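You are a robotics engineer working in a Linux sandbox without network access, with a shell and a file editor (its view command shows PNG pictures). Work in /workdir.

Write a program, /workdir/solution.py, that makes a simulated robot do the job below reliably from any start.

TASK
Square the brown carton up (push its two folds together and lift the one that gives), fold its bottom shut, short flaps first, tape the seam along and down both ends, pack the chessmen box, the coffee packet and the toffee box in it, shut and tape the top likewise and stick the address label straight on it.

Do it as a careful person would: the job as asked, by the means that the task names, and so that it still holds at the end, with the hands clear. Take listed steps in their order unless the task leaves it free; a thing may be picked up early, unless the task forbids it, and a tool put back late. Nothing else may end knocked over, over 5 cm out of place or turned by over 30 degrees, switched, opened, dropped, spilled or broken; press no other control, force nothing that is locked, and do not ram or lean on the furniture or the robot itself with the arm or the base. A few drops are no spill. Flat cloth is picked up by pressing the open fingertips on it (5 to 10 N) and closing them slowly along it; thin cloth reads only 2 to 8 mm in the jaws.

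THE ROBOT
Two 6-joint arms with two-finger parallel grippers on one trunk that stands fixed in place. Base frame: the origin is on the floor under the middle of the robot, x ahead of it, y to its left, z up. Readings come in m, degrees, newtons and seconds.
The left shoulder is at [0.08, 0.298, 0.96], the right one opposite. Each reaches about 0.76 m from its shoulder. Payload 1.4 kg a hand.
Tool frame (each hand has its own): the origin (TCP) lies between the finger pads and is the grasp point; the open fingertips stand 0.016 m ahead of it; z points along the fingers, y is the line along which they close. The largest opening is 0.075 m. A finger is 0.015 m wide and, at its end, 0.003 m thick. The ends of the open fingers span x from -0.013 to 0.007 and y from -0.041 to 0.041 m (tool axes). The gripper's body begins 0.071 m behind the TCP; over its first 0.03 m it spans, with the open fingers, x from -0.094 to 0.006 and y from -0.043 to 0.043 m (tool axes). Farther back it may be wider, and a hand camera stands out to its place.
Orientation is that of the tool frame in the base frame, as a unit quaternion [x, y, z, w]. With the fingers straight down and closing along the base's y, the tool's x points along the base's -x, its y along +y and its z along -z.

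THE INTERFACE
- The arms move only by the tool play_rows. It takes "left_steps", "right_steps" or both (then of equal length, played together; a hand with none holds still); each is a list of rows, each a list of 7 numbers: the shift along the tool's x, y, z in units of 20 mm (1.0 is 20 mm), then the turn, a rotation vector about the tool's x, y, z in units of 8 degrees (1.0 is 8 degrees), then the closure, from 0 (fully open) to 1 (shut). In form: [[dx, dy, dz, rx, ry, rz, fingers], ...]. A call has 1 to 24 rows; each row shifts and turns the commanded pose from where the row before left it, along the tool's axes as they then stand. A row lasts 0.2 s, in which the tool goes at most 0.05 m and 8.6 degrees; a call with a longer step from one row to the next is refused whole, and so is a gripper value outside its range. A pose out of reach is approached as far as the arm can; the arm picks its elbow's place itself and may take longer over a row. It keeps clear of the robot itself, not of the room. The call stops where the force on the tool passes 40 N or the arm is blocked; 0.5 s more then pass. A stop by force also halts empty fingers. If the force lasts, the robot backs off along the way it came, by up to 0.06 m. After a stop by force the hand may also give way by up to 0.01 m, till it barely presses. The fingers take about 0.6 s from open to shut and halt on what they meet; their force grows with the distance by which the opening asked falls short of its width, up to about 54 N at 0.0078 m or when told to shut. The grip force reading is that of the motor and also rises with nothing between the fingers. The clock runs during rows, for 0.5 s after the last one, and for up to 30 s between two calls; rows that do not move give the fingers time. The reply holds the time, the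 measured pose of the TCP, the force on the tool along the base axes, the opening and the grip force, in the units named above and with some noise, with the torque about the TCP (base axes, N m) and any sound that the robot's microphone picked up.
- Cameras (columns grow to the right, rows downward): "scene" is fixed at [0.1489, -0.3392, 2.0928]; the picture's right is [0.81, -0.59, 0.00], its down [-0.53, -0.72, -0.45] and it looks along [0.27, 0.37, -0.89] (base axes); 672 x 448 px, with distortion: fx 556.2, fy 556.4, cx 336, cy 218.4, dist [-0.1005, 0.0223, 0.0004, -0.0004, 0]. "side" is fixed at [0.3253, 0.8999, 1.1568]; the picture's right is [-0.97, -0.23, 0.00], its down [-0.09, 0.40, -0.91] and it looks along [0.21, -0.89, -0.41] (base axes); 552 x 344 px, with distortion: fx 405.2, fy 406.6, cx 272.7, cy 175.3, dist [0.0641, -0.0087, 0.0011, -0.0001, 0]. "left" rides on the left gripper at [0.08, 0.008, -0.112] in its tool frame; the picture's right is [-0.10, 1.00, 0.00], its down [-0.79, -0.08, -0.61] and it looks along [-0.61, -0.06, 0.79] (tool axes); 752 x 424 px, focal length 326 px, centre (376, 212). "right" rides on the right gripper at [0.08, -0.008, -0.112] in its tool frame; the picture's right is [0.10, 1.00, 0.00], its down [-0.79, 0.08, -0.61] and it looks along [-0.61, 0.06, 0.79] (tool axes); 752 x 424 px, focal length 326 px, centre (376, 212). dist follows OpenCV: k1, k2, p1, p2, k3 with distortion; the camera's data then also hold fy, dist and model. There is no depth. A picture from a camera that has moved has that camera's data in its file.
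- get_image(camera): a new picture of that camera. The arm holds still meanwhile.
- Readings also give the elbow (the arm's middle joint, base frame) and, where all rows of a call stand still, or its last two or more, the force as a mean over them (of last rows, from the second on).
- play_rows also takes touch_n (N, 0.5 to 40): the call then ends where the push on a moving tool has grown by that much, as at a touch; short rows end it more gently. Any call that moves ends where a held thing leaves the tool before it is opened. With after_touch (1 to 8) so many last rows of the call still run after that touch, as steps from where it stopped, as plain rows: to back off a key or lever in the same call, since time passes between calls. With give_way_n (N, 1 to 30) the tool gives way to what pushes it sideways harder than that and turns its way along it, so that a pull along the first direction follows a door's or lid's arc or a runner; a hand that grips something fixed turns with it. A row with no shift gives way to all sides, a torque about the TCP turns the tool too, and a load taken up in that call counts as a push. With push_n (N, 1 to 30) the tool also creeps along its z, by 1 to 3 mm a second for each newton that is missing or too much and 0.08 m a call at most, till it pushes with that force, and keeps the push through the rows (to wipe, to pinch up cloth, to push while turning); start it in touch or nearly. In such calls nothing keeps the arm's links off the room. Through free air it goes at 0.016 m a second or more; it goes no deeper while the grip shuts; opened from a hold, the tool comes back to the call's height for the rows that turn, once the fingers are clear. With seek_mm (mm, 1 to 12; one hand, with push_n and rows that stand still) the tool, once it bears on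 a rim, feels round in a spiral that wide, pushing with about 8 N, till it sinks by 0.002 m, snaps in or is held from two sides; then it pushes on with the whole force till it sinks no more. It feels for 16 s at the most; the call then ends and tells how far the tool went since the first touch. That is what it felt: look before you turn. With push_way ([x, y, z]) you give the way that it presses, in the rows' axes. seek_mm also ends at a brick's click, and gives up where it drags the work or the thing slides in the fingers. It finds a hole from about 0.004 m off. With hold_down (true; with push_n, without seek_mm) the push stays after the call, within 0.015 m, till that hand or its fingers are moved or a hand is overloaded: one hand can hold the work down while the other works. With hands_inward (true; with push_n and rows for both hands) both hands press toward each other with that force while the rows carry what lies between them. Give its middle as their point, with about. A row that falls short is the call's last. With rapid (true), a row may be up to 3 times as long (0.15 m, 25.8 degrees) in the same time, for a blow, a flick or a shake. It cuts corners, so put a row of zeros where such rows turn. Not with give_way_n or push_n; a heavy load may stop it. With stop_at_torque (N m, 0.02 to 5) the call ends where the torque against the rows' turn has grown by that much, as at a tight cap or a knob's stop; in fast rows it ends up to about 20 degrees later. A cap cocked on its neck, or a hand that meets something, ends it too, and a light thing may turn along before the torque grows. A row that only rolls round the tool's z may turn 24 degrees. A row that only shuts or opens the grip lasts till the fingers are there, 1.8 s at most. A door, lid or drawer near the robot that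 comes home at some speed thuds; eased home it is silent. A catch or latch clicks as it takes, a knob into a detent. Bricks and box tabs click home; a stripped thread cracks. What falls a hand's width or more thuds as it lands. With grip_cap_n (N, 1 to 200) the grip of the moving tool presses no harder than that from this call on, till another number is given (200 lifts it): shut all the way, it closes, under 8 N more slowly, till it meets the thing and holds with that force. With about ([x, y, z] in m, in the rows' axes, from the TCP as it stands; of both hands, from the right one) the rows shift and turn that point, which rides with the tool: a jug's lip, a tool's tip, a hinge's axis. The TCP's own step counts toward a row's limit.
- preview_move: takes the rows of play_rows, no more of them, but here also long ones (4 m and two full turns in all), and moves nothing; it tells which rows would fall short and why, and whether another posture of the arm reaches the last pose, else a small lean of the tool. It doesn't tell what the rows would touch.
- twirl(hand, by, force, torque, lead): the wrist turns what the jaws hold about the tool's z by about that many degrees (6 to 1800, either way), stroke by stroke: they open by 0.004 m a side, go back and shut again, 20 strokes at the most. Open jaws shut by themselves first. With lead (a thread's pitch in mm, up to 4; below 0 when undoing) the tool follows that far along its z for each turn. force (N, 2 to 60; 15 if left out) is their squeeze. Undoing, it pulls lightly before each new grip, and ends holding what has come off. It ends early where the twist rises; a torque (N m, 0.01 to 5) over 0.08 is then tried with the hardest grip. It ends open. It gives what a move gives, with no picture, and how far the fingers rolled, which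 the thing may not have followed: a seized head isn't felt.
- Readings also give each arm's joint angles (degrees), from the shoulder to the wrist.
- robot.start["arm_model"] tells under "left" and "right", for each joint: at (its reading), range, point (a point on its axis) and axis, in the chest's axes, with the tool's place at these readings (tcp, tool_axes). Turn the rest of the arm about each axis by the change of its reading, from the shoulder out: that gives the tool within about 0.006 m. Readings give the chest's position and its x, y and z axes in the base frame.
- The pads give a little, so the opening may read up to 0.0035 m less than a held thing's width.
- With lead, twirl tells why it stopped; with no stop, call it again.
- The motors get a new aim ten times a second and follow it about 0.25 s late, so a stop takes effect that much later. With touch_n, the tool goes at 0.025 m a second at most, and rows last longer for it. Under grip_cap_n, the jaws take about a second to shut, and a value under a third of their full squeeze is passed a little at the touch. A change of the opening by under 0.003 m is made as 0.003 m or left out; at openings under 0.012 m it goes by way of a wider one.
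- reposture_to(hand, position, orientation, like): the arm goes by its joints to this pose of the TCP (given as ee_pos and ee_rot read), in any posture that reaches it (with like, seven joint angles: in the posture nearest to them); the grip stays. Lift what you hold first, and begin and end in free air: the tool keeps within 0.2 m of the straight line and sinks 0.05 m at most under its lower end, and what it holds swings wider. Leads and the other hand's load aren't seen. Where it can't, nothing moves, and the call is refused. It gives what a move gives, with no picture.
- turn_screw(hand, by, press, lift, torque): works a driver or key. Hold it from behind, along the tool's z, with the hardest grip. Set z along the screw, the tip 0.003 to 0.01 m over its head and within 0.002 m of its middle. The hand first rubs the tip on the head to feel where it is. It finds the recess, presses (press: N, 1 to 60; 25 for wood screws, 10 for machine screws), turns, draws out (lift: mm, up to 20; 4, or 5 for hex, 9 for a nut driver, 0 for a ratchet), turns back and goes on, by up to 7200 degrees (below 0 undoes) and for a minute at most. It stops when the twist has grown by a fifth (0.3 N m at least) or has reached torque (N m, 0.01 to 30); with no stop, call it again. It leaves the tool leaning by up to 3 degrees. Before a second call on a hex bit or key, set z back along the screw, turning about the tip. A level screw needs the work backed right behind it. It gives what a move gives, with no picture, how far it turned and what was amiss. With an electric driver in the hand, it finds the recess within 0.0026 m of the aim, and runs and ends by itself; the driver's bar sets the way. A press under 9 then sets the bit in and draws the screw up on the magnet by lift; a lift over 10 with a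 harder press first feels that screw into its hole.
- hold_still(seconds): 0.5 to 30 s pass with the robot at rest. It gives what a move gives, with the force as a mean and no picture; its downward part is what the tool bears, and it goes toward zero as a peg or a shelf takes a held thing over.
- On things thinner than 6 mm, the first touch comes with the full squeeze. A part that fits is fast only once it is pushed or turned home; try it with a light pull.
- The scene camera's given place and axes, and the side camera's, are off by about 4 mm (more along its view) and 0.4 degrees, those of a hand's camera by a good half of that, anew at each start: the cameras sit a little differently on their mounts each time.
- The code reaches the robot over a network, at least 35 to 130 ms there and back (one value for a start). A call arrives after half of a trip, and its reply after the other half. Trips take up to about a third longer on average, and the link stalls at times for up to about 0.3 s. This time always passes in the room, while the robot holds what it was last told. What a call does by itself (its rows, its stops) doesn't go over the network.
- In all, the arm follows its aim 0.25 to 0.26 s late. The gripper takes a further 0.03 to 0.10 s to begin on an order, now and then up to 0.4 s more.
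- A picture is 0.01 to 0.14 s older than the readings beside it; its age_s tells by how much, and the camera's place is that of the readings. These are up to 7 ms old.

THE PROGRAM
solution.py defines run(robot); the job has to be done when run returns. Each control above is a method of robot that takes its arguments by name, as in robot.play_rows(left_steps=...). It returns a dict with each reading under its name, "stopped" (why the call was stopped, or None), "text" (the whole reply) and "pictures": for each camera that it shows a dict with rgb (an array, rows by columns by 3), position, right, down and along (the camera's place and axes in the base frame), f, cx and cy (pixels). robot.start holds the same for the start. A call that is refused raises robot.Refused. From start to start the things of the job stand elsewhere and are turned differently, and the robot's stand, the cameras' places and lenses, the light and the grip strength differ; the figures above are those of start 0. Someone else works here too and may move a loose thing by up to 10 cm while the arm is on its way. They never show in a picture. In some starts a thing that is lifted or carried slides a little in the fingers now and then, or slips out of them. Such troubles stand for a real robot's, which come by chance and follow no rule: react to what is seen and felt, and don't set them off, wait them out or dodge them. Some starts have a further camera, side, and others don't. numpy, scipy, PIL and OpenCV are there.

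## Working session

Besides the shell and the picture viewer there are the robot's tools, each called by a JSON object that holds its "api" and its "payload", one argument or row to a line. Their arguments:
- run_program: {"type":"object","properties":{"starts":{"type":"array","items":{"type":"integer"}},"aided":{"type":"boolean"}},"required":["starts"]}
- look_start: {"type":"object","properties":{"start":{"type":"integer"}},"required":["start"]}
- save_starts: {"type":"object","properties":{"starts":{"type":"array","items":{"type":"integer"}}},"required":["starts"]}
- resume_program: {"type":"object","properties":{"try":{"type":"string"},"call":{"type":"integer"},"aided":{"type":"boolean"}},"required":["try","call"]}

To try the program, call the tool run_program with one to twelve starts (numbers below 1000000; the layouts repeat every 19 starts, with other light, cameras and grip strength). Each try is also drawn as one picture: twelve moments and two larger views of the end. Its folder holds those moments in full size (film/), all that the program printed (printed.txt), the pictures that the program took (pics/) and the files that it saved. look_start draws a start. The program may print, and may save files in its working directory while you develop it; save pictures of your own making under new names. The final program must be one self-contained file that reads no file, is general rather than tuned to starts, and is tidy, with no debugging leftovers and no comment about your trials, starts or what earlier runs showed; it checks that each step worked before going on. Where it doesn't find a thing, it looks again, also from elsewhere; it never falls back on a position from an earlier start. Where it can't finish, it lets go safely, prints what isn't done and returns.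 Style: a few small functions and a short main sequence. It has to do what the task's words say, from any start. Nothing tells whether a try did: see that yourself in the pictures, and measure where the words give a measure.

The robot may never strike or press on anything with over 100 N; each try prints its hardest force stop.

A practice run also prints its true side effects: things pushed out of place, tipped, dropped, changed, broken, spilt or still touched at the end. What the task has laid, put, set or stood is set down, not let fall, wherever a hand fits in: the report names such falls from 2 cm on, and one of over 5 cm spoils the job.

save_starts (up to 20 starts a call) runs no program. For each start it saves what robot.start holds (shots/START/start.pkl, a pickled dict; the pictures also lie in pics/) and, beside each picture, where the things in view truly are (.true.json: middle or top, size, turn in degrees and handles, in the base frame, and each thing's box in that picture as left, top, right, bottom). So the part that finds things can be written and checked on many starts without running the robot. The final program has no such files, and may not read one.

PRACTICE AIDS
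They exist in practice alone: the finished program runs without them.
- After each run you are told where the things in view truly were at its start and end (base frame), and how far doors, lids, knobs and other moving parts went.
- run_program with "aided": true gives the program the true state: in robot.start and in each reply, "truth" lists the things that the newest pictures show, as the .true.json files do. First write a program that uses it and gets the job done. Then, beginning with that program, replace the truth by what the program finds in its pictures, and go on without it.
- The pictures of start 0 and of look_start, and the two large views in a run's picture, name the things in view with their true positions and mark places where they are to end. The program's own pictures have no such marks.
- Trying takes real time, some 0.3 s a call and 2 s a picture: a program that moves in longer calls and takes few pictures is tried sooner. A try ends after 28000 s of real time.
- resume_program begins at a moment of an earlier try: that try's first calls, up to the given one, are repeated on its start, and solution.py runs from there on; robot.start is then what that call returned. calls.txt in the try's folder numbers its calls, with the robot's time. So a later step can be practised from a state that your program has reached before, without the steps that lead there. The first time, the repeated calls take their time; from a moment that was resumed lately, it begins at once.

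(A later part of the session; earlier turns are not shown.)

```bash
cd /workdir && ls src exp tools && wc -l src/* && cat src/10_motion.py src/15_room.py
```

```text
exp:
close.py
e1.py
e10.py
e11.py
e12.py
e13.py
e2.py
e3.py
e4.py
e5.py
e6.py
e7.py
e8.py
e9.py
gun.py
old_handle.py
sq.py
st.py

src:
10_motion.py
15_room.py
20_vision.py
22_carton.py
25_gun.py
35_square.py
40_handle.py
45_fold.py
90_debug.py
91_model.py

tools:
bodyfit.py
cal1.py
cal2.py
common.py
env.py
last.sh
lg.py
mk.sh
mont.py
p1.py
pics.sh
  229 src/10_motion.py
  130 src/15_room.py
  134 src/20_vision.py
   45 src/22_carton.py
   16 src/25_gun.py
   45 src/35_square.py
   28 src/40_handle.py
   78 src/45_fold.py
  124 src/90_debug.py
    1 src/91_model.py
  830 total
import re
from itertools import product

import cv2
import numpy as np
from scipy.spatial.distance import cdist
from scipy.spatial.transform import Rotation as Rot

HANDS = ("left", "right")
X, Y, Z = np.eye(3)


def unit(v):
    v = np.asarray(v, float)
    return v / np.linalg.norm(v)


def pose(p=(0, 0, 0), R=np.eye(3)):
    T = np.eye(4)
    T[:3, :3], T[:3, 3] = R, p
    return T


def turn(axis, degrees):
    return Rot.from_rotvec(unit(axis) * np.radians(degrees)).as_matrix()


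def aim(z, x):
    """The tool's axes with the fingers along z and the camera's side toward x."""
    z = unit(z)
    y = unit(np.cross(z, x))
    return np.column_stack([np.cross(y, z), y, z])


def at(T, p):
    return np.asarray(p, float) @ T[:3, :3].T + T[:3, 3]


inv = np.linalg.inv
DOWN = aim(-Z, -X)


def apart(A, B):
    """The distance and the angle (degrees) between two poses."""
    return np.linalg.norm(A[:3, 3] - B[:3, 3]), np.degrees(Rot.from_matrix(A[:3, :3].T @ B[:3, :3]).magnitude())


def blend(A, B, s):
    w = Rot.from_matrix(A[:3, :3].T @ B[:3, :3]).as_rotvec()
    return pose(A[:3, 3] + s * (B[:3, 3] - A[:3, 3]), A[:3, :3] @ Rot.from_rotvec(s * w).as_matrix())


class Arm:
    """Closed-form kinematics of one arm. Joint angles are in degrees, as the robot reads them."""

    STIFFNESS = np.radians([230, 230, 230, 12, 12, 12])

    def __init__(self, model, chest):
        base, shoulder, _, elbow, wrist, bend, roll = np.array(model["point"]) + chest
        q, tool = np.radians(model["at"]), pose(model["tcp"] + np.array(chest), np.array(model["tool_axes"]).T)
        self.range = np.delete(model["range"], 2, axis=0)
        self.base, self.side = np.r_[base[:2], shoulder[2]], np.sign(model["axis"][0][2])
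        self.inset, self.upper, self.fore = (np.linalg.norm(d) for d in (shoulder - self.base, elbow - shoulder, wrist - elbow))
        self.crook = q[1] + q[3] - np.arccos((wrist - elbow)[2] / self.fore)
        link = unit(np.cross(model["axis"][4], model["axis"][5]))
        link *= (bend - wrist) @ link
        self.link, self.centre = np.linalg.norm(link), at(inv(tool), wrist + link)
        self.offset = np.zeros(6)

    def chain(self, q):
        """The tool's pose, and a point on each joint's axis with that axis."""
        a = np.radians(q)
        out = np.array([np.cos(a[0]), self.side * np.sin(a[0]), 0])
        across = np.array([-out[1], out[0], 0])
        upper, fore, link, bend = (np.sin(t) * out + np.cos(t) * Z for t in (a[1], a[1] + a[2] - self.crook, a[1:4].sum(), a[1:4].sum() + np.pi / 2))
        shoulder, elbow, wrist, centre = self.base + np.cumsum([self.inset * out, self.upper * upper, self.fore * fore, self.link * link], axis=0)
        z = np.sin(a[4]) * link + self.side * np.cos(a[4]) * across
        y = np.sin(a[4]) * across - self.side * np.cos(a[4]) * link
        c, s = np.cos(a[5]), self.side * np.sin(a[5])
        R = np.column_stack([c * bend + s * y, c * y - s * bend, z])
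        return pose(centre - R @ self.centre, R), np.array([self.base, shoulder, elbow, wrist, centre, centre]), np.array([self.side * Z, across, across, across, self.side * bend, self.side * z])

    def solve(self, T):
        """Joint angles for a tool pose, and how many degrees they keep from their limits (below 0: out of reach)."""
        reach = at(T, self.centre) - self.base
        yaw = np.arctan2(reach[1], reach[0])
        out, across = np.array([[np.cos(yaw), np.sin(yaw), 0], [-np.sin(yaw), np.cos(yaw), 0]])
        z = T[:3, 2]
        pitch = np.pi - np.arctan2(z @ out, -z[2])
        bend = np.cos(pitch) * out - np.sin(pitch) * Z
        r, h = reach @ out - self.inset - self.link * np.sin(pitch), reach[2] - self.link * np.cos(pitch)
        cosine = (r * r + h * h - self.upper ** 2 - self.fore ** 2) / (2 * self.upper * self.fore)
        elbow = np.arccos(np.clip(cosine, -1, 1))
        shoulder = np.arctan2(r, h) - np.arctan2(self.fore * np.sin(elbow), self.upper + self.fore * np.cos(elbow))
        roll = self.side * np.arctan2(-T[:3, 1] @ bend, T[:3, 0] @ bend)
        q = np.degrees([self.side * yaw, shoulder, elbow + self.crook, pitch - shoulder - elbow - self.crook, np.arccos(np.clip(self.side * z @ across, -1, 1)), roll])
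        read = q - self.offset
        return q, min((read - self.range[:, 0]).min(), (self.range[:, 1] - read).min(), (0.985 - cosine) * 150)

    def jacobian(self, q):
        T, points, axes = self.chain(q)
        return np.vstack([np.cross(axes, T[:3, 3] - points).T, axes.T])

    def order(self, T, wrench):
        """The pose to command so that the soft arm is truly at T while it exerts this force and torque."""
        q = self.solve(T)[0]
        q = q - self.offset + wrench @ self.jacobian(q) / self.STIFFNESS
        return self.chain(np.clip(q, self.range[:, 0] + [1, 1, 18, 1, 1, 1], self.range[:, 1] - 1))[0]


class Step:
    """A pose of the tool with the force that a point of the tool exerts there."""

    def __init__(self, T, force=(0, 0, 0), point=(0, 0, 0.016)):
        self.T, self.wrench = T, np.r_[force, np.cross(T[:3, :3] @ point, force)]

    def toward(self, other, s):
        step = Step(blend(self.T, other.T, s))
        step.wrench = self.wrench + s * (other.wrench - self.wrench)
        return step


class Body:
    """Moves both hands through true poses and keeps the latest readings."""

    def __init__(self, robot, model=None):
        self.robot, self.now = robot, robot.start
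        self.arm = {h: Arm((model or self.now["arm_model"])[h], self.now["chest position"]) for h in HANDS}
        self.told = {h: self.read(h) for h in HANDS}
        self.goal = {h: Step(self.told[h]) for h in HANDS}
        self.closure = {h: 0.0 for h in HANDS}
        self.load = {h: (0, np.zeros(3)) for h in HANDS}

    def read(self, hand):
        return pose(self.now[hand + "_ee_pos"], Rot.from_quat(self.now[hand + "_ee_rot"]).as_matrix())

    def joints(self, hand):
        return self.arm[hand].solve(self.read(hand))[0] + self.arm[hand].offset

    def tool(self, hand):
        return self.arm[hand].chain(self.joints(hand))[0]

    def force(self, hand):
        return np.array(self.now[hand + "_ft_force"])

    def opening(self, hand):
        return self.now[hand + "_opening"]

    def picture(self, camera):
        reply = self.robot.get_image(camera=camera)
        self.truth = reply.get("truth")
        return reply["pictures"][camera]

    def play(self, tracks, **options):
        """Play the steps, one a row where they are short enough. Returns why the robot stopped early, if it did."""
        lines = [{h: self.told[h] for h in tracks}]
        for steps in zip(*tracks.values()):
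            last = lines[-1]
            orders = {h: self.arm[h].order(s.T, s.wrench + Step(s.T, self.load[h][0] * Z, self.load[h][1]).wrench) for h, s in zip(tracks, steps)}
            n = 1 + int(max(max(np.array(apart(last[h], orders[h])) / (0.048, 8.4)) for h in tracks))
            lines += [{h: blend(last[h], orders[h], (k + 1) / n) for h in tracks} for k in range(n)]
        for first in range(0, len(lines) - 1, 24):
            part, rows = lines[first:first + 25], {}
            for h in tracks:
                shifts = [inv(a[h]) @ b[h] for a, b in zip(part, part[1:])]
                rows[h + "_steps"] = [np.r_[D[:3, 3] / 0.02, Rot.from_matrix(D[:3, :3]).as_rotvec(degrees=True) / 8, self.closure[h]].tolist() for D in shifts]
            self.now = self.robot.play_rows(**rows, **options)
            why = self.now["stopped"] or next((f"{k}: {v}" for k, v in self.now.items() if "out of reach" in k), None)
            for h, track in tracks.items():
                self.told[h], self.goal[h] = (self.read(h), Step(self.tool(h))) if why else (part[-1][h], track[-1])
            if why:
                print("   STOP", why[:130])
                return why
        return None

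    def move(self, speed=0.15, spin=35, rest=0, **ways):
        """Each named hand goes straight through its poses or steps; the hands keep time with each other."""
        options = {k: ways.pop(k) for k in list(ways) if k not in HANDS}
        ways = {h: [self.goal[h]] + [s if isinstance(s, Step) else Step(s) for s in (w if isinstance(w, list) else [w])] for h, w in ways.items()}
        tracks = {h: [] for h in ways}
        for i in range(1, max(map(len, ways.values()))):
            legs = {h: (w[min(i - 1, len(w) - 1)], w[min(i, len(w) - 1)]) for h, w in ways.items()}
            seconds = max(max(np.array(apart(a.T, b.T)) / (speed, spin)) + np.linalg.norm(a.wrench[:3] - b.wrench[:3]) / 20 for a, b in legs.values())
            n = max(1, int(np.ceil(seconds / 0.2 - 1e-6)))
            for h, (a, b) in legs.items():
                tracks[h] += [a.toward(b, (k + 1) / n) for k in range(n)]
        return self.play({h: t + t[-1:] * rest for h, t in tracks.items()}, **options)

    def swing(self, hand, way, speed=0.2, spin=38, rest=0):
        """Go through these joint angles on straight lines of the joints."""
        arm, track = self.arm[hand], []
        for q0, q1 in zip(way, way[1:]):
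            poses = [arm.chain(q)[0] for q in np.linspace(q0, q1, 11)]
            n = int(np.ceil(50 * max(max(d / speed, a / spin) for d, a in map(apart, poses, poses[1:])))) or 1
            track += [Step(arm.chain(q)[0]) for q in np.linspace(q0, q1, n + 1)[1:]]
        return self.play({hand: track + track[-1:] * rest})

    def settle(self, hand):
        """In free air: make the commanded pose a known one again."""
        T = self.read(hand)
        self.now = self.robot.reposture_to(hand=hand, position=T[:3, 3].tolist(), orientation=Rot.from_matrix(T[:3, :3]).as_quat().tolist(), like=self.now[hand + "_joint angles"])
        self.told[hand], self.goal[hand] = T, Step(self.tool(hand))

    def wait(self, seconds):
        self.now = self.robot.hold_still(seconds=seconds)

    def grip(self, hand, closure, rows=1, **options):
        self.closure[hand] = closure
        return self.play({hand: [self.goal[hand]] * rows}, **options)


TIP = 0.016


def tip(p, R, point=(0, 0, TIP)):
    """The tool pose that puts this point of the tool at p."""
    return pose(np.asarray(p) - R @ point, R)


def up(T, height):
    return pose(height * Z) @ T


def back(T, distance):
    return T @ pose(-distance * Z)


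def spun(axis, degrees):
    return pose(R=turn(axis, degrees))


def hand_balls():
    """Balls (x, y, z, radius, finger's side) that fill the gripper, in its tool frame."""
    balls = [(x, y, -0.084, 0.015, 0) for x in np.linspace(-0.082, -0.006, 5) for y in np.linspace(-0.031, 0.031, 4)]
    balls += [(-0.044, 0, z, 0.03, 0) for z in (-0.115, -0.14, -0.166)]
    balls += [(x, 0, -0.122, 0.007, 0) for x in (0, 0.02, 0.04, 0.06)] + [(0.088, 0, -0.122, 0.024, 0)]
    for depth in (0.002, 0.012, 0.024, 0.036, 0.048, 0.06, 0.074):
        r, back = 0.0015 + 0.12 * depth, -0.001 - 0.7 * depth - 5.5 * depth ** 2
        balls += [(x, side * r, TIP - depth, r, side) for side in (-1, 1) for x in np.linspace(0.007 - r, back, 2 + int(depth / 0.015))]
    return np.array(balls)


HAND = hand_balls()


CUBE = np.array([[i, j, k] for i in (0, 1) for j in (0, 1) for k in (0, 1)])
EDGES = np.array([(a, a | bit) for a in range(8) for bit in (1, 2, 4) if not a & bit])


def block(x, y, z):
    """The corners of a box with these spans."""
    return np.where(CUBE, [x[1], y[1], z[1]], [x[0], y[0], z[0]]).astype(float)


TRUNK = np.array([block((-0.12, 0.16), (-0.47, 0.47), (0.79, 0.877)), block((-0.08, 0), (-0.04, 0.04), (0.87, 2))]
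                 + [block((0.02, 0.12), (y - 0.045, y + 0.045), (0.87, 1)) for y in (-0.3, 0.3)])


def balls(arm, q, gap):
    """Centres and radii of balls that fill the hand, wrist and forearm."""
    T, points, axes = arm.chain(q)
    elbow, wrist, centre = points[2:5]
    behind = -arm.side * axes[4]
    links = [centre + 0.07 * behind, (centre + wrist) / 2 + 0.055 * behind, *np.linspace(wrist, elbow, 7)]
    return np.vstack([at(T, HAND[:, :3] + np.outer(HAND[:, 4], gap / 2 * Y)), links]), np.r_[HAND[:, 3], [0.037] * len(links)]


def distances(points, boxes):
    """How far each point lies outside each box."""
    sides = boxes[:, [4, 2, 1]] - boxes[:, :1]
    size = np.linalg.norm(sides, axis=2)
    axes = sides / size[..., None]
    d = np.abs((points @ axes.reshape(-1, 3).T).reshape(len(points), -1, 3) - np.einsum("bij,bj->bi", axes, boxes.mean(1))) - size / 2
    return np.linalg.norm(np.maximum(d, 0), axis=2) + np.minimum(d.max(2), 0)


class Thing:
    def __init__(self, T, parts):
        self.pose, self.parts = T, np.reshape(parts, (-1, 8, 3))

    def boxes(self):
        return at(self.pose, self.parts)


class Room:
    """What stands around the robot, as boxes, and ways that keep clear of it."""

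    def __init__(self, body):
        self.body, self.things, self.held = body, {}, {h: np.zeros((0, 4)) for h in HANDS}

    def shape(self, hand, q, gap=None):
        arm = self.body.arm[hand]
        centres, radii = balls(arm, q, self.body.opening(hand) if gap is None else gap)
        return np.vstack([centres, at(arm.chain(q)[0], self.held[hand][:, :3])]), np.r_[radii, self.held[hand][:, 3]]

    def gauge(self, hand, skip=(), gap=None):
        """A function that tells the room left around this arm at given joint angles."""
        boxes = np.concatenate([thing.boxes() for name, thing in self.things.items() if name not in skip])
        other = HANDS[hand == "left"]
        theirs, sizes = self.shape(other, self.body.joints(other))

        def clearance(q):
            centres, radii = self.shape(hand, q, gap)
            if "fingers" in skip:
                radii[:len(HAND)][HAND[:, 2] > -0.04] = -1
            upper = np.linspace(*self.body.arm[hand].chain(q)[1][1:3], 7)
            own = min((distances(centres, TRUNK).min(1) - radii).min(), (cdist(centres[:28], upper).min(1) - radii[:28]).min() - 0.042)
            near = min((distances(centres, boxes).min(1) - radii).min(), 4 * own)
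            return near if other in skip else min(near, (cdist(centres, theirs) - radii[:, None] - sizes).min())
        return clearance

    def choose(self, options, skip=(), gap=None):
        """Of options (hand, poses, handicap, anything), the one that the arm takes most easily."""
        gauges = {h: self.gauge(h, skip, gap) for h in HANDS}
        rated = []
        for option in options:
            solved = [self.body.arm[option[0]].solve(T) for T in option[1]]
            rated.append((min(1, min(margin for _, margin in solved) / 15), option[2], [q for q, _ in solved], option))
        best = (-np.inf, None, None)
        for ease, handicap, qs, option in sorted(rated, key=lambda r: r[1] - r[0]):
            for q in qs:
                if ease - handicap > best[0]:
                    ease = min(ease, gauges[option[0]](q) / 0.015)
            best = max(best, (ease - handicap, ease, option), key=lambda b: b[0])
        print("   chose", np.round(best[:2], 2), best[2][0], best[2][3:])
        return best[2]

    def travel(self, hand, T, keep=0.025, skip=(), **pace):
        """Take the hand to a pose through free air."""
        arm, rng = self.body.arm[hand], np.random.default_rng(0)
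        clearance = self.gauge(hand, skip, max(self.body.opening(hand), 0.075 * (1 - self.body.closure[hand])))
        start = self.body.goal[hand].T
        ends = np.array([arm.solve(start)[0], arm.solve(T)[0]])
        tight = np.array([clearance(q) for q in ends]) - 0.003

        def lack(way):
            qs = np.vstack([np.linspace(a, b, 2 + int(np.abs(a - b) @ LEVERS / 0.02)) for a, b in zip(way, way[1:])])
            worst = 0
            for q in rng.permutation(qs):
                worst = max(worst, min(keep, *(tight + 0.12 * np.abs(ends - q) @ LEVERS)) - clearance(q))
                if worst > best[0]:
                    break
            return worst

        best = (np.inf, None)
        for n in range(150):
            spread = n / 100 * (n > 4)
            rise = [pose(0.04 * min(n, 4) * Z * rng.uniform(1 - spread, 1) + rng.normal(0, 0.08 * spread, 3)) @ E @ nudge(rng.normal(0, spread, 6) * [0, 0, 0.04, 20, 20, 20]) for E in (start, T)]
            vias = [q for q, margin in map(arm.solve, rise) if margin > 3 and n]
            way = [ends[0], *vias, ends[1]]
            best = min(best, (lack(way), way), key=lambda b: b[0])
            if best[0] <= 0:
                break
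        if best[0] > 0.002:
            print(f"   travel {hand} lacks {best[0]:.3f}")
        return self.body.swing(hand, best[1], **pace)


LEVERS = np.radians([0.4, 0.4, 0.35, 0.22, 0.18, 0.1])
```

```bash
cd /workdir && cat src/22_carton.py src/25_gun.py src/35_square.py src/40_handle.py src/45_fold.py
```

```text
TABLE = 0.74
LONG, WIDE, CARD, FLAP = 0.22, 0.15, 0.0035, 0.075
RIM = (0.0507, 0.047)


class Carton:
    """x runs along the seam and z along the tube. Sides 0 to 3 face -y, +x, +y and -x; folds are in degrees, inward."""

    def __init__(self, T, angle=90, under=(0, 0, 0, 0), over=(0, 0, 0, 0)):
        self.pose, self.angle, self.under, self.over = T, angle, np.array(under, float), np.array(over, float)

    def wall(self, side):
        """The frame at the middle of a wall's inner face, with y inward."""
        middle = (-WIDE / 2 * turn(Z, self.angle) @ X, LONG / 2 * X)[side % 2]
        return self.pose @ spun(Z, side // 2 * 180) @ pose(middle, turn(Z, side % 2 * self.angle))

    def flap(self, side, fold=None, under=False):
        """The frame at the middle of a flap's crease, with y inward and z along the flap."""
        fold = (self.under if under else self.over)[side] if fold is None else fold
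        return self.wall(side) @ spun(Y, 180 * under) @ pose(RIM[side % 2] * Z, turn(X, -fold))

    def boxes(self):
        boxes = []
        for side in range(4):
            half, rim = (LONG, WIDE)[side % 2] / 2, RIM[side % 2]
            boxes.append(at(self.wall(side), block((-half, half), (-CARD, 0), (-rim, rim))))
            boxes += [at(self.flap(side, under=under), block((0.003 - half, half - 0.003), (-CARD, 0), (0, FLAP))) for under in (True, False)]
        return np.array(boxes)

    def moved(self, T):
        return Carton(T, self.angle, self.under, self.over)

    def renamed(self, R):
        """The same carton, described in that one of its frames which is nearest to these axes."""
        order = [2, 1, 0, 3]
        flipped = Carton(self.pose @ spun(X, 180), 180 - self.angle, self.over[order], self.under[order])
        turned = [Carton(c.pose @ spun(Z, 180), c.angle, np.roll(c.under, 2), np.roll(c.over, 2)) for c in (self, flipped)]
        return max([self, flipped] + turned, key=lambda c: np.sum(c.pose[:3, :3] * R))


def on_flap(along, out, skew, facing):
    """The tool's pose in a flap's frame, with the jaws on its two faces."""
    return tip((along, -CARD / 2, out), turn(Y, skew) @ aim(-Z, facing * X))


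ROLLER, ROLL, RADIUS = np.array([0.231, -0.033, 0]), np.array([0.128, 0.026, 0]), 0.012
GUN = np.array([block((-0.06, 0.066), (-0.01, 0.01), (-0.017, 0.017)), ROLLER + block((-0.03, 0.012), (-0.012, 0.026), (-0.029, 0.026))]
               + [ROLL + block((-0.051, 0.051), (-0.021, 0.021), (-0.029, 0.026)) @ turn(Z, a) for a in (0, 45, 90, 135)])


def gun_at(roller, way, slope):
    """The gun's pose with its roller here, drawn along this way with its handle raised by so many degrees."""
    nose = -turn(np.cross(way, Z), slope) @ way
    return tip(roller, aim(np.cross(Z, way), nose), ROLLER)


def gun_grip(lean, facing=1):
    """The tool's pose in the gun's frame, with its camera toward the nose or (facing -1) away from it."""
    return tip((0.055 if facing > 0 else 0.005 + 0.001 * lean, 0, -0.019), turn(Y, -lean) @ aim(-Z, facing * X))


def square(b, room, shift=0.04):
    """Push the flat carton's folds together, lift the right one and bend the tube past square so that it stays."""
    flat = room.things["carton"]
    F = flat.wall(0) @ pose((-LONG / 2, -CARD, 0), aim(Y, -Z))

    def left(y, z=0.0, force=(0, 0, 0)):
        return Step(F @ tip((0, y, z), turn(X, -30) @ DOWN, (0, -0.003, TIP)), F[:3, :3] @ force)

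    def right(y, z, force=(0, 0, 0)):
        return Step(F @ tip((0, y, z), turn(X, 30) @ DOWN, (0, -0.0375, TIP)), F[:3, :3] @ force, (0, -0.0375, TIP))

    def folds(angle, force):
        a, y = np.radians(angle), -shift * ramp(angle, 20, 90)
        across = np.array([0, LONG + WIDE * np.cos(a), -WIDE * np.sin(a)])
        return left(y + 0.002, 0.01 * ramp(angle, 8, 30), -force * unit(across)), right(y - across[1], -across[2] - 0.003, force * unit(across))

    b.closure.update(left=1, right=0)
    span = LONG + WIDE
    room.travel("left", left(0.012, 0.02).T)
    room.travel("right", right(-span - 0.012, 0.025).T)
    b.move(left=[left(0.012, 0.002), left(0.002, 0.002), left(0.002, 0, -3 * Z)], right=[right(-span - 0.012, 0.002), right(-span, 0.002)], speed=0.04)
    b.move(left=left(0.002, 0, (0, -8, -3)), right=right(-span, 0.002, 8 * Y))
    check(b, room, "pushed")
    for part in (((6, 8), (7, 17)), ((12, 12), (16, 9), (20, 8), (30, 6)), [(a, 4) for a in range(40, 101, 10)]):
        steps = [folds(*step) for step in part]
        b.move(left=[s[0] for s in steps], right=[s[1] for s in steps], speed=0.07)
        check(b, room, part[-1])

    def over(angle, force):
        a = np.radians(angle)
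        T = F @ tip((0, 0.055 - shift - LONG - WIDE * np.cos(a), WIDE * np.sin(a) + 2 * CARD), leaning(0, 20), (0.007, 0, TIP))
        return Step(T, -force * Z)

    b.move(left=left(0.004 - shift, 0.01), right=over(98, 0), speed=0.06)
    b.move(right=over(100, 8))
    check(b, room, "on top")
    b.move(left=[left(0.02 - shift, 0.04), left(0.15 - shift, 0.15)])
    b.move(right=[over(a, 8) for a in range(105, 136, 5)], speed=0.08)
    check(b, room, "over")
    b.wait(20)
    b.move(right=[over(a, 3) for a in range(135, 89, -5)] + [up(over(90, 0).T, 0.04)], speed=0.08)
    room.things["carton"] = Carton(F @ pose((0, -shift - LONG / 2, WIDE / 2 + CARD), aim(-X, -Y)))
    check(b, room, "square")


HOLD = on_flap(-0.03, 0.055, -52, -1)


def low_way(carton, goal, lift=0.02):
    """Poses of the carton on a way to the goal that just clears the table."""
    poses = [blend(carton.pose, goal, s) for s in np.linspace(0, 1, 9)]
    return [up(T, TABLE + lift - carton.moved(T).boxes()[..., 2].min()) for T in poses]


def stand(b, room, goal, tilt=24):
    """Scoop the lying carton up by its upper flap and stand it; the right hand keeps its grip."""
    carton = room.things["carton"]
    ready = carton.flap(2, 0) @ pose(0.065 * Z) @ spun(X, tilt) @ pose(-0.065 * Z) @ HOLD
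    edge = carton.flap(0, under=True) @ pose((0, -CARD, FLAP * (carton.under[0] < 45)))
    tipped = [edge @ spun(X, t) @ inv(edge) @ carton.pose for t in np.linspace(0, tilt, 4)]
    grip = inv(carton.pose) @ carton.flap(2, 0) @ HOLD
    b.closure["right"] = 0.35
    room.travel("right", back(ready, 0.07), keep=0.015)
    b.move(right=ready, speed=0.06)
    b.grip("right", 0.8, 2)
    b.move(right=[tip(at(T @ grip, TIP * Z), ready[:3, :3]) for T in tipped], speed=0.08)
    b.grip("right", 1, 4, grip_cap_n=200)
    end = goal @ spun(Z, 180)
    b.move(right=[T @ grip for T in low_way(carton.moved(tipped[-1]), end)], speed=0.1, spin=25)
    b.move(right=end @ grip, speed=0.04)
    room.things["carton"] = carton.moved(end).renamed(goal[:3, :3])


def pusher(carton, side, fold, along, R, finger=0.0):
    """A fingertip that pushes on the outside of a flap; R is in the carton's axes."""
    flap = carton.flap(side, fold)
    T = tip(at(flap, (along, -CARD - 0.003, 0.058)), carton.pose[:3, :3] @ R, (0.002, finger, TIP - 0.002))
    return Step(T, (6, 4)[side % 2] * ramp(fold, -1, 10) * flap[:3, 1])


def leaning(azimuth, lean, tilt=0):
    """Tool axes with the fingers pointing down and toward an azimuth, the camera behind and below them."""
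    return turn(Z, azimuth) @ turn(Y, -lean) @ turn(X, tilt) @ DOWN


def fold_short(b, room, deep=160, wait=10):
    """The left hand creases the far short flap well in, then folds the near one and holds it."""
    c = room.things["carton"]
    way = [c.flap(1, a) @ on_flap(-0.005, 0.053, 38, 1) for a in range(0, 51, 10)]
    b.closure["left"] = 0.3
    room.travel("left", back(way[0], 0.05), keep=0.02)
    b.move(left=way[0], speed=0.08)
    b.grip("left", 1, 3, grip_cap_n=200)
    check(b, room, "gripped")
    b.move(right=c.flap(0, -14) @ HOLD)
    c.over[0] = -14
    b.move(left=way, spin=25)
    check(b, room, "rolled")
    b.grip("left", 0.6, 2)
    b.move(left=[way[3], back(way[3], 0.05)], speed=0.1)
    b.closure["left"], c.over[1] = 1, 25
    check(b, room, "free")
    way = [pusher(c, 1, a, np.interp(a, (50, 90), (-0.04, -0.005)), leaning(0, np.interp(a, (0, 90, 160), (0, 15, 25)), np.interp(a, (30, 90), (-28, -8)))) for a in np.linspace(0, deep, 17)]
    room.travel("left", way[0].T, keep=0.02)
    c.over[1] = 180
    b.move(left=way, speed=0.07)
    check(b, room, "flap 1")
    b.wait(wait)
    b.move(left=[way[-3].T, way[-6].T, back(way[-7].T, 0.1)], speed=0.1)
    c.over[1] = 90
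    way = [pusher(c, 3, a, -0.025, leaning(-90, np.interp(a, (30, 90), (45, 27)), np.interp(a, (30, 90), (0, -20)))) for a in range(-20, 101, 10)]
    room.travel("left", up(way[0].T, 0.03), keep=0.02)
    c.over[3] = 100
    b.move(left=way, speed=0.07)
    check(b, room, "flap 3")
    b.move(left=back(way[-3].T, 0.1))
    c.over[3] = 55


def holder(carton, along, aside=0):
    """The right hand's pose with a fingertip on each shut flap."""
    return tip(at(carton.pose, (along, aside, RIM[0] + CARD)), carton.pose[:3, :3] @ leaning(52, 57), (0.007, 0, TIP))


def fold_long(b, room):
    c = room.things["carton"]
    way = [pusher(c, 2, a, 0.07, leaning(-90, 50)) for a in range(-20, 91, 10)]
    room.travel("left", way[0].T, keep=0.02)
    astride = c.flap(0, 0) @ pose(0.011 * Y)
    b.move(right=c.flap(0, 0) @ HOLD)
    b.closure["right"], c.over[0] = 0.63, 0
    b.move(right=astride @ HOLD, speed=0.03)
    b.move(right=[astride @ on_flap(-0.078, out, -50, -1) for out in (0.055, 0)], speed=0.08)
    c.over[2:] = 90
    check(b, room, "astride")
    b.move(left=way, speed=0.07)
    check(b, room, "flap 2")
    again = [pusher(c, 2, a, -0.085, leaning(-95, 55)).T for a in range(30, 91, 15)]
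    b.move(left=[s.T for s in way[:4:-1]] + again + [Step(again[-1], -15 * Z)], speed=0.1)
    check(b, room, "again")
    way = [pusher(c, 0, a, np.interp(a, (40, 90), (0.06, 0.07)), leaning(np.interp(a, (20, 90), (25, 52)), 57), finger=-0.039) for a in range(-15, 91, 15)]
    b.move(right=astride @ on_flap(-0.06, 0.095, -50, -1))
    b.closure["right"] = 0
    b.move(right=up(way[0].T, 0.03))
    c.over[0] = 90
    b.move(right=way + [Step(holder(c, 0.04), -18 * Z)], speed=0.07)
    check(b, room, "flap 0")
    b.move(left=back(b.goal["left"].T, 0.08))
    check(b, room, "held")
```

```bash
cd /workdir && cat src/90_debug.py exp/e12.py exp/gun.py tools/p1.py tools/mk.sh tools/last.sh tools/pics.sh
```

```text
np.set_printoptions(precision=4, suppress=True, linewidth=200)


def show(b, tag="", hands=HANDS):
    for h in hands:
        T, G = b.tool(h), b.goal[h].T
        print(f"{tag} #{getattr(b.robot,'n','')} {h[0]} tip={at(T,(0,0,TIP))} lag={np.round((at(T,(0,0,TIP))-at(G,(0,0,TIP)))*1000,1)} a={apart(T,G)[1]:.1f} F={b.force(h)} o={b.now[h+'_opening']} m={b.arm[h].solve(T)[1]:.0f}")


def begin(robot, first=0):
    robot = Logged(robot, first)
    b = robot.body = Body(robot, MODEL)
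    b.arm["left"].offset = np.array([-1.55, 0.03, 0.53, -0.66, -3.37, -1.76])
    b.arm["right"].offset = np.array([-1.76, 0.96, 0.08, 0.68, -3.25, -1.65])
    b.goal = {h: Step(b.tool(h)) for h in HANDS}
    return b


def tell(b, only=""):
    for t in b.truth or []:
        if only in t["name"]:
            print("   T", {k: v for k, v in t.items() if k not in ("box", "moves", "shut_open")})


def lookat(target, way, dist, up=-X):
    """Tool pose whose camera looks along way at target."""
    C = pose([0.08, 0, -0.112], aim([-0.61, 0, 0.79], X))
    return pose(np.array(target) - dist * unit(way), aim(way, up)) @ inv(C)


def state(b, tag="", cams=("scene",)):
    T = {}
    for c in cams:
        b.picture(c)
        T.update({t["name"]: t for t in b.truth or []})
    if not cams:
        T.update({t["name"]: t for t in b.now.get("truth") or []})
    short = lambda n: "".join(w[0] for w in n.split()[2:])
    c = T.get("brown carton", {})
    print(f"{tag} t={b.now['time']:.0f} C={c.get('centre')} y={c.get('yaw')} t={c.get('tilt')}", " ".join(f"{short(n)}={t['now']:.0f}" for n, t in sorted(T.items(), key=lambda a: short(a[0])[::-1]) if "now" in t))
    return T


import pickle


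class Logged:
    """Counts and records the calls."""

    def __init__(self, robot, first=0):
        self.robot, self.start, self.Refused, self.n, self.log, self.body = robot, robot.start, robot.Refused, first, [], None

    def __getattr__(self, name):
        def call(**k):
            r = getattr(self.robot, name)(**k)
            self.n += 1
            self.log.append(dict(n=self.n, name=name, told={h: self.body.told[h].copy() for h in HANDS} if self.body else None, args={a: v for a, v in k.items() if "steps" not in a}, **{a: v for a, v in r.items() if a not in ("pictures", "text")}))
            return r
        return call

    def save(self):
        pickle.dump(self.log, open("log.pkl", "wb"))
        print(" " * 3000)


def true_carton(T, last=None):
    """pose (z toward the true bottom), angle, folds of (true top, true bottom)."""
    sides = ("front", "right", "back", "left")
    angle = next((T[f"brown carton {s} wall"]["now"] for s in ("left", "right") if f"brown carton {s} wall" in T), 90)
    folds = [[T.get(f"brown carton {s} {e} flap", {}).get("now", last[2][k][i] if last else 0) for i, s in enumerate(sides)] for k, e in enumerate(("top", "bottom"))]
    M = Carton(np.eye(4), angle, *folds).boxes().mean(1)
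    names = [n for s in sides for n in ("brown carton" if s == "front" else f"brown carton {s} wall", f"brown carton {s} top flap", f"brown carton {s} bottom flap")]
    A, B = np.array([(m, T[n]["centre"]) for m, n in zip(M, names) if n in T]).transpose(1, 0, 2)
    R = Rot.align_vectors(B - B.mean(0), A - A.mean(0))[0].as_matrix()
    return pose(B.mean(0) - R @ A.mean(0), R), angle, folds


def room16(b):
    room = Room(b)
    box = lambda c, s, yaw: Thing(pose(c, turn(Z, yaw)), block(*[(-d / 2, d / 2) for d in s]))
    room.things = dict(table=Thing(np.eye(4), block((0.25, 1), (-0.6, 0.8), (0.5, 0.74))), leaflet=Thing(pose((0.7, 0.13, 0.74), turn(Y, 28)), block((0, 0.1), (-0.21, 0.21), (0, 0.3))), feeder=box((0.369, -0.255, 0.7775), (0.12, 0.142, 0.075), -90),
                       chess=box((0.528, -0.234, 0.761), (0.125, 0.055, 0.042), 90), coffee=box((0.655, -0.317, 0.76), (0.105, 0.056, 0.04), -19),
                       toffee=box((0.601, 0.009, 0.757), (0.09, 0.05, 0.034), 64), gun=box((0.504, 0.439, 0.769), (0.307, 0.125, 0.058), 10))
    return room


def cstate(b, room=None, tag="", cams=()):
    T = {t["name"]: t for t in b.now.get("truth") or []}
    for c in cams:
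        b.picture(c)
        T.update({t["name"]: t for t in b.truth or []})
    b.last = P, a, f = true_carton(T, getattr(b, "last", None))
    c = Carton(P, a, *f)
    if abs(P[2, 2]) > 0.7:
        c = c.renamed(turn(Z, 50))
    P = c.pose
    print(f"{tag} #{b.robot.n} c={P[:3,3].round(3)} yaw={np.degrees(np.arctan2(P[1,0],P[0,0])):.0f} z={P[:3,2].round(2)} a={c.angle:.0f} un={np.round(c.under)} ov={np.round(c.over)}")
    if room:
        room.things["carton"] = c
    return c


def run(robot):
    import traceback
    b = begin(robot, globals().get("FIRST", 0))
    if "left_opening" in robot.start:
        b.closure = {h: 1 if b.opening(h) < 0.003 or b.now[h + "_gripper_force"] > 8 else 1 - b.opening(h) / 0.075 for h in HANDS}
    try:
        test(b, room16(b))
    except Exception:
        print("".join(l[:150] + "\n" for l in traceback.format_exc().split("\n") if "~~" not in l and "^^" not in l))
    b.robot.save()


S = dict(left=1, right=-1)


def check(b, room, tag):
    if hasattr(b, "dry"):
        return print(tag)
    cstate(b, None, tag, getattr(b, "cams", ()))
    print("      ", *[f"{h[0]} lag={np.round((at(b.tool(h),(0,0,TIP))-at(b.goal[h].T,(0,0,TIP)))*1000)} a={apart(b.tool(h),b.goal[h].T)[1]:.1f} F={b.force(h).round()} o={b.opening(h)}" for h in HANDS])
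def test(b,room):
    cstate(b,room,'',('scene','side'))
    park16(b,room)
    square(b,room); cstate(b,room,'',('side',))
    stand(b,room,pose((0.41,0.13,0.8657),turn(Z,40))); check(b,room,'stood'); b.cams=('side',)
    fold_short(b,room); fold_long(b,room)
def gtrue(b):
    for c in ('side','scene'):
        b.picture(c)
        for t in b.truth or []:
            if 'gun' in t['name']: print('   gun',{k:v for k,v in t.items() if k not in('box','name','size')}); return
def park16(b,room):
    G=pose((0.415,0.406,0.769),turn(Z,10)); K=pose((0.33,0.62,0.769),turn(Z,-35))
    A=gun_grip(35,-1); B=gun_grip(20)
    print([round(b.arm['left'].solve(T)[1]) for T in (G@A,K@A,K@B,up(K@B,0.06))])
    b.closure['left']=0.3; room.travel('left',up(G@A,0.07)); b.move(left=G@A,speed=0.08); b.grip('left',1,5,grip_cap_n=200); show(b,'grip',['left'])
    b.load['left']=(3,at(inv(A),(0.1,0.01,0)))
    b.move(left=[up(G@A,0.04),up(K@A,0.04)],rest=3); show(b,'carry',['left']); gtrue(b)
    b.move(left=K@A,speed=0.05); b.load['left']=(0,Z); b.grip('left',0.3,3); b.move(left=up(K@A,0.08))
    room.things['gun']=Thing(K,GUN); gtrue(b)
    return K
def take16(b,room,K):
    B=gun_grip(20)
    b.closure['left']=0.3; room.travel('left',up(K@B,0.07)); b.move(left=K@B,speed=0.08); b.grip('left',1,5,grip_cap_n=200); show(b,'grip',['left'])
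    b.load['left']=(3,at(inv(B),(0.1,0.01,0)))
    b.move(left=up(K@B,0.06),rest=3); show(b,'lift',['left'])
    del room.things['gun']; room.held['left']=np.c_[at(inv(B),[ROLL,ROLLER,(0.19,0,0),(-0.045,0,0)]),[0.058,0.03,0.035,0.022]]
    return B
def have16(b,room):
    B=gun_grip(20); b.load['left']=(3,at(inv(B),(0.1,0.01,0)))
    del room.things['gun']; room.held['left']=np.c_[at(inv(B),[ROLL,ROLLER,(0.19,0,0),(-0.045,0,0)]),[0.058,0.03,0.035,0.022]]
    return B
exec(open('/workdir/tools/env.py').read())
b=begin(Fake(16)); room=room16(b); del room.things['toffee']
def put(h,T,gap=0.004):
    R=b.arm[h].order(T,np.zeros(6)); b.now[h+'_ee_pos']=R[:3,3]; b.now[h+'_ee_rot']=Rot.from_matrix(R[:3,:3]).as_quat(); b.now[h+'_opening']=gap
def rate(h,T,skip=(),gap=0.004):
    q,m=b.arm[h].solve(T); return round(m),round(1000*room.gauge(h,skip,gap)(q))
def dryplay(tracks,**o):
    for h,t in tracks.items():
        ms=[];cs=[];os_=[]
        gap=0.075*(1-b.closure[h]); other=HANDS[h=='left']
        g1=room.gauge(h,('fingers',other),gap); 
        B,rb=room.shape(other,b.joints(other))
        for s in t:
            q,m=b.arm[h].solve(s.T); ms.append(m); cs.append(g1(q)); A,ra=room.shape(h,q,gap); os_.append((cdist(A,B)-ra[:,None]-rb).min())
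        print(f'     {h} rows {len(t)} margin {min(ms):.0f}@{np.argmin(ms)} room {1000*min(cs):.0f}@{np.argmin(cs)} other {1000*min(os_):.0f}@{np.argmin(os_)}',b.arm[h].solve(t[np.argmin(ms)].T)[0].round() if min(ms)<15 else '')
        b.goal[h]=t[-1]; put(h,t[-1].T,gap)
b.play=dryplay; b.dry=True
b.wait=lambda s:0
#!/bin/bash
cd /workdir; cat src/*.py "$@" > solution.py; python3 -m py_compile solution.py
#!/bin/bash
cd /workdir; d=$(ls -d runs/* | tail -1); n=${d%%_*}; for r in ${n}_*; do echo "== $r"; grep -v '^ *$' $r/printed.txt | cut -c1-${1:-190}; done
#!/bin/bash
# pics.sh N cols scale [grep] : montage of last N pictures of last run
cd /workdir; d=$(ls -d runs/* | tail -1); python3 tools/mont.py v/a.png $2 $3 $CROP $(ls -v $d/pics/*.png | grep -v /000_ | grep -E "${4:-.}" | tail -$1)
```

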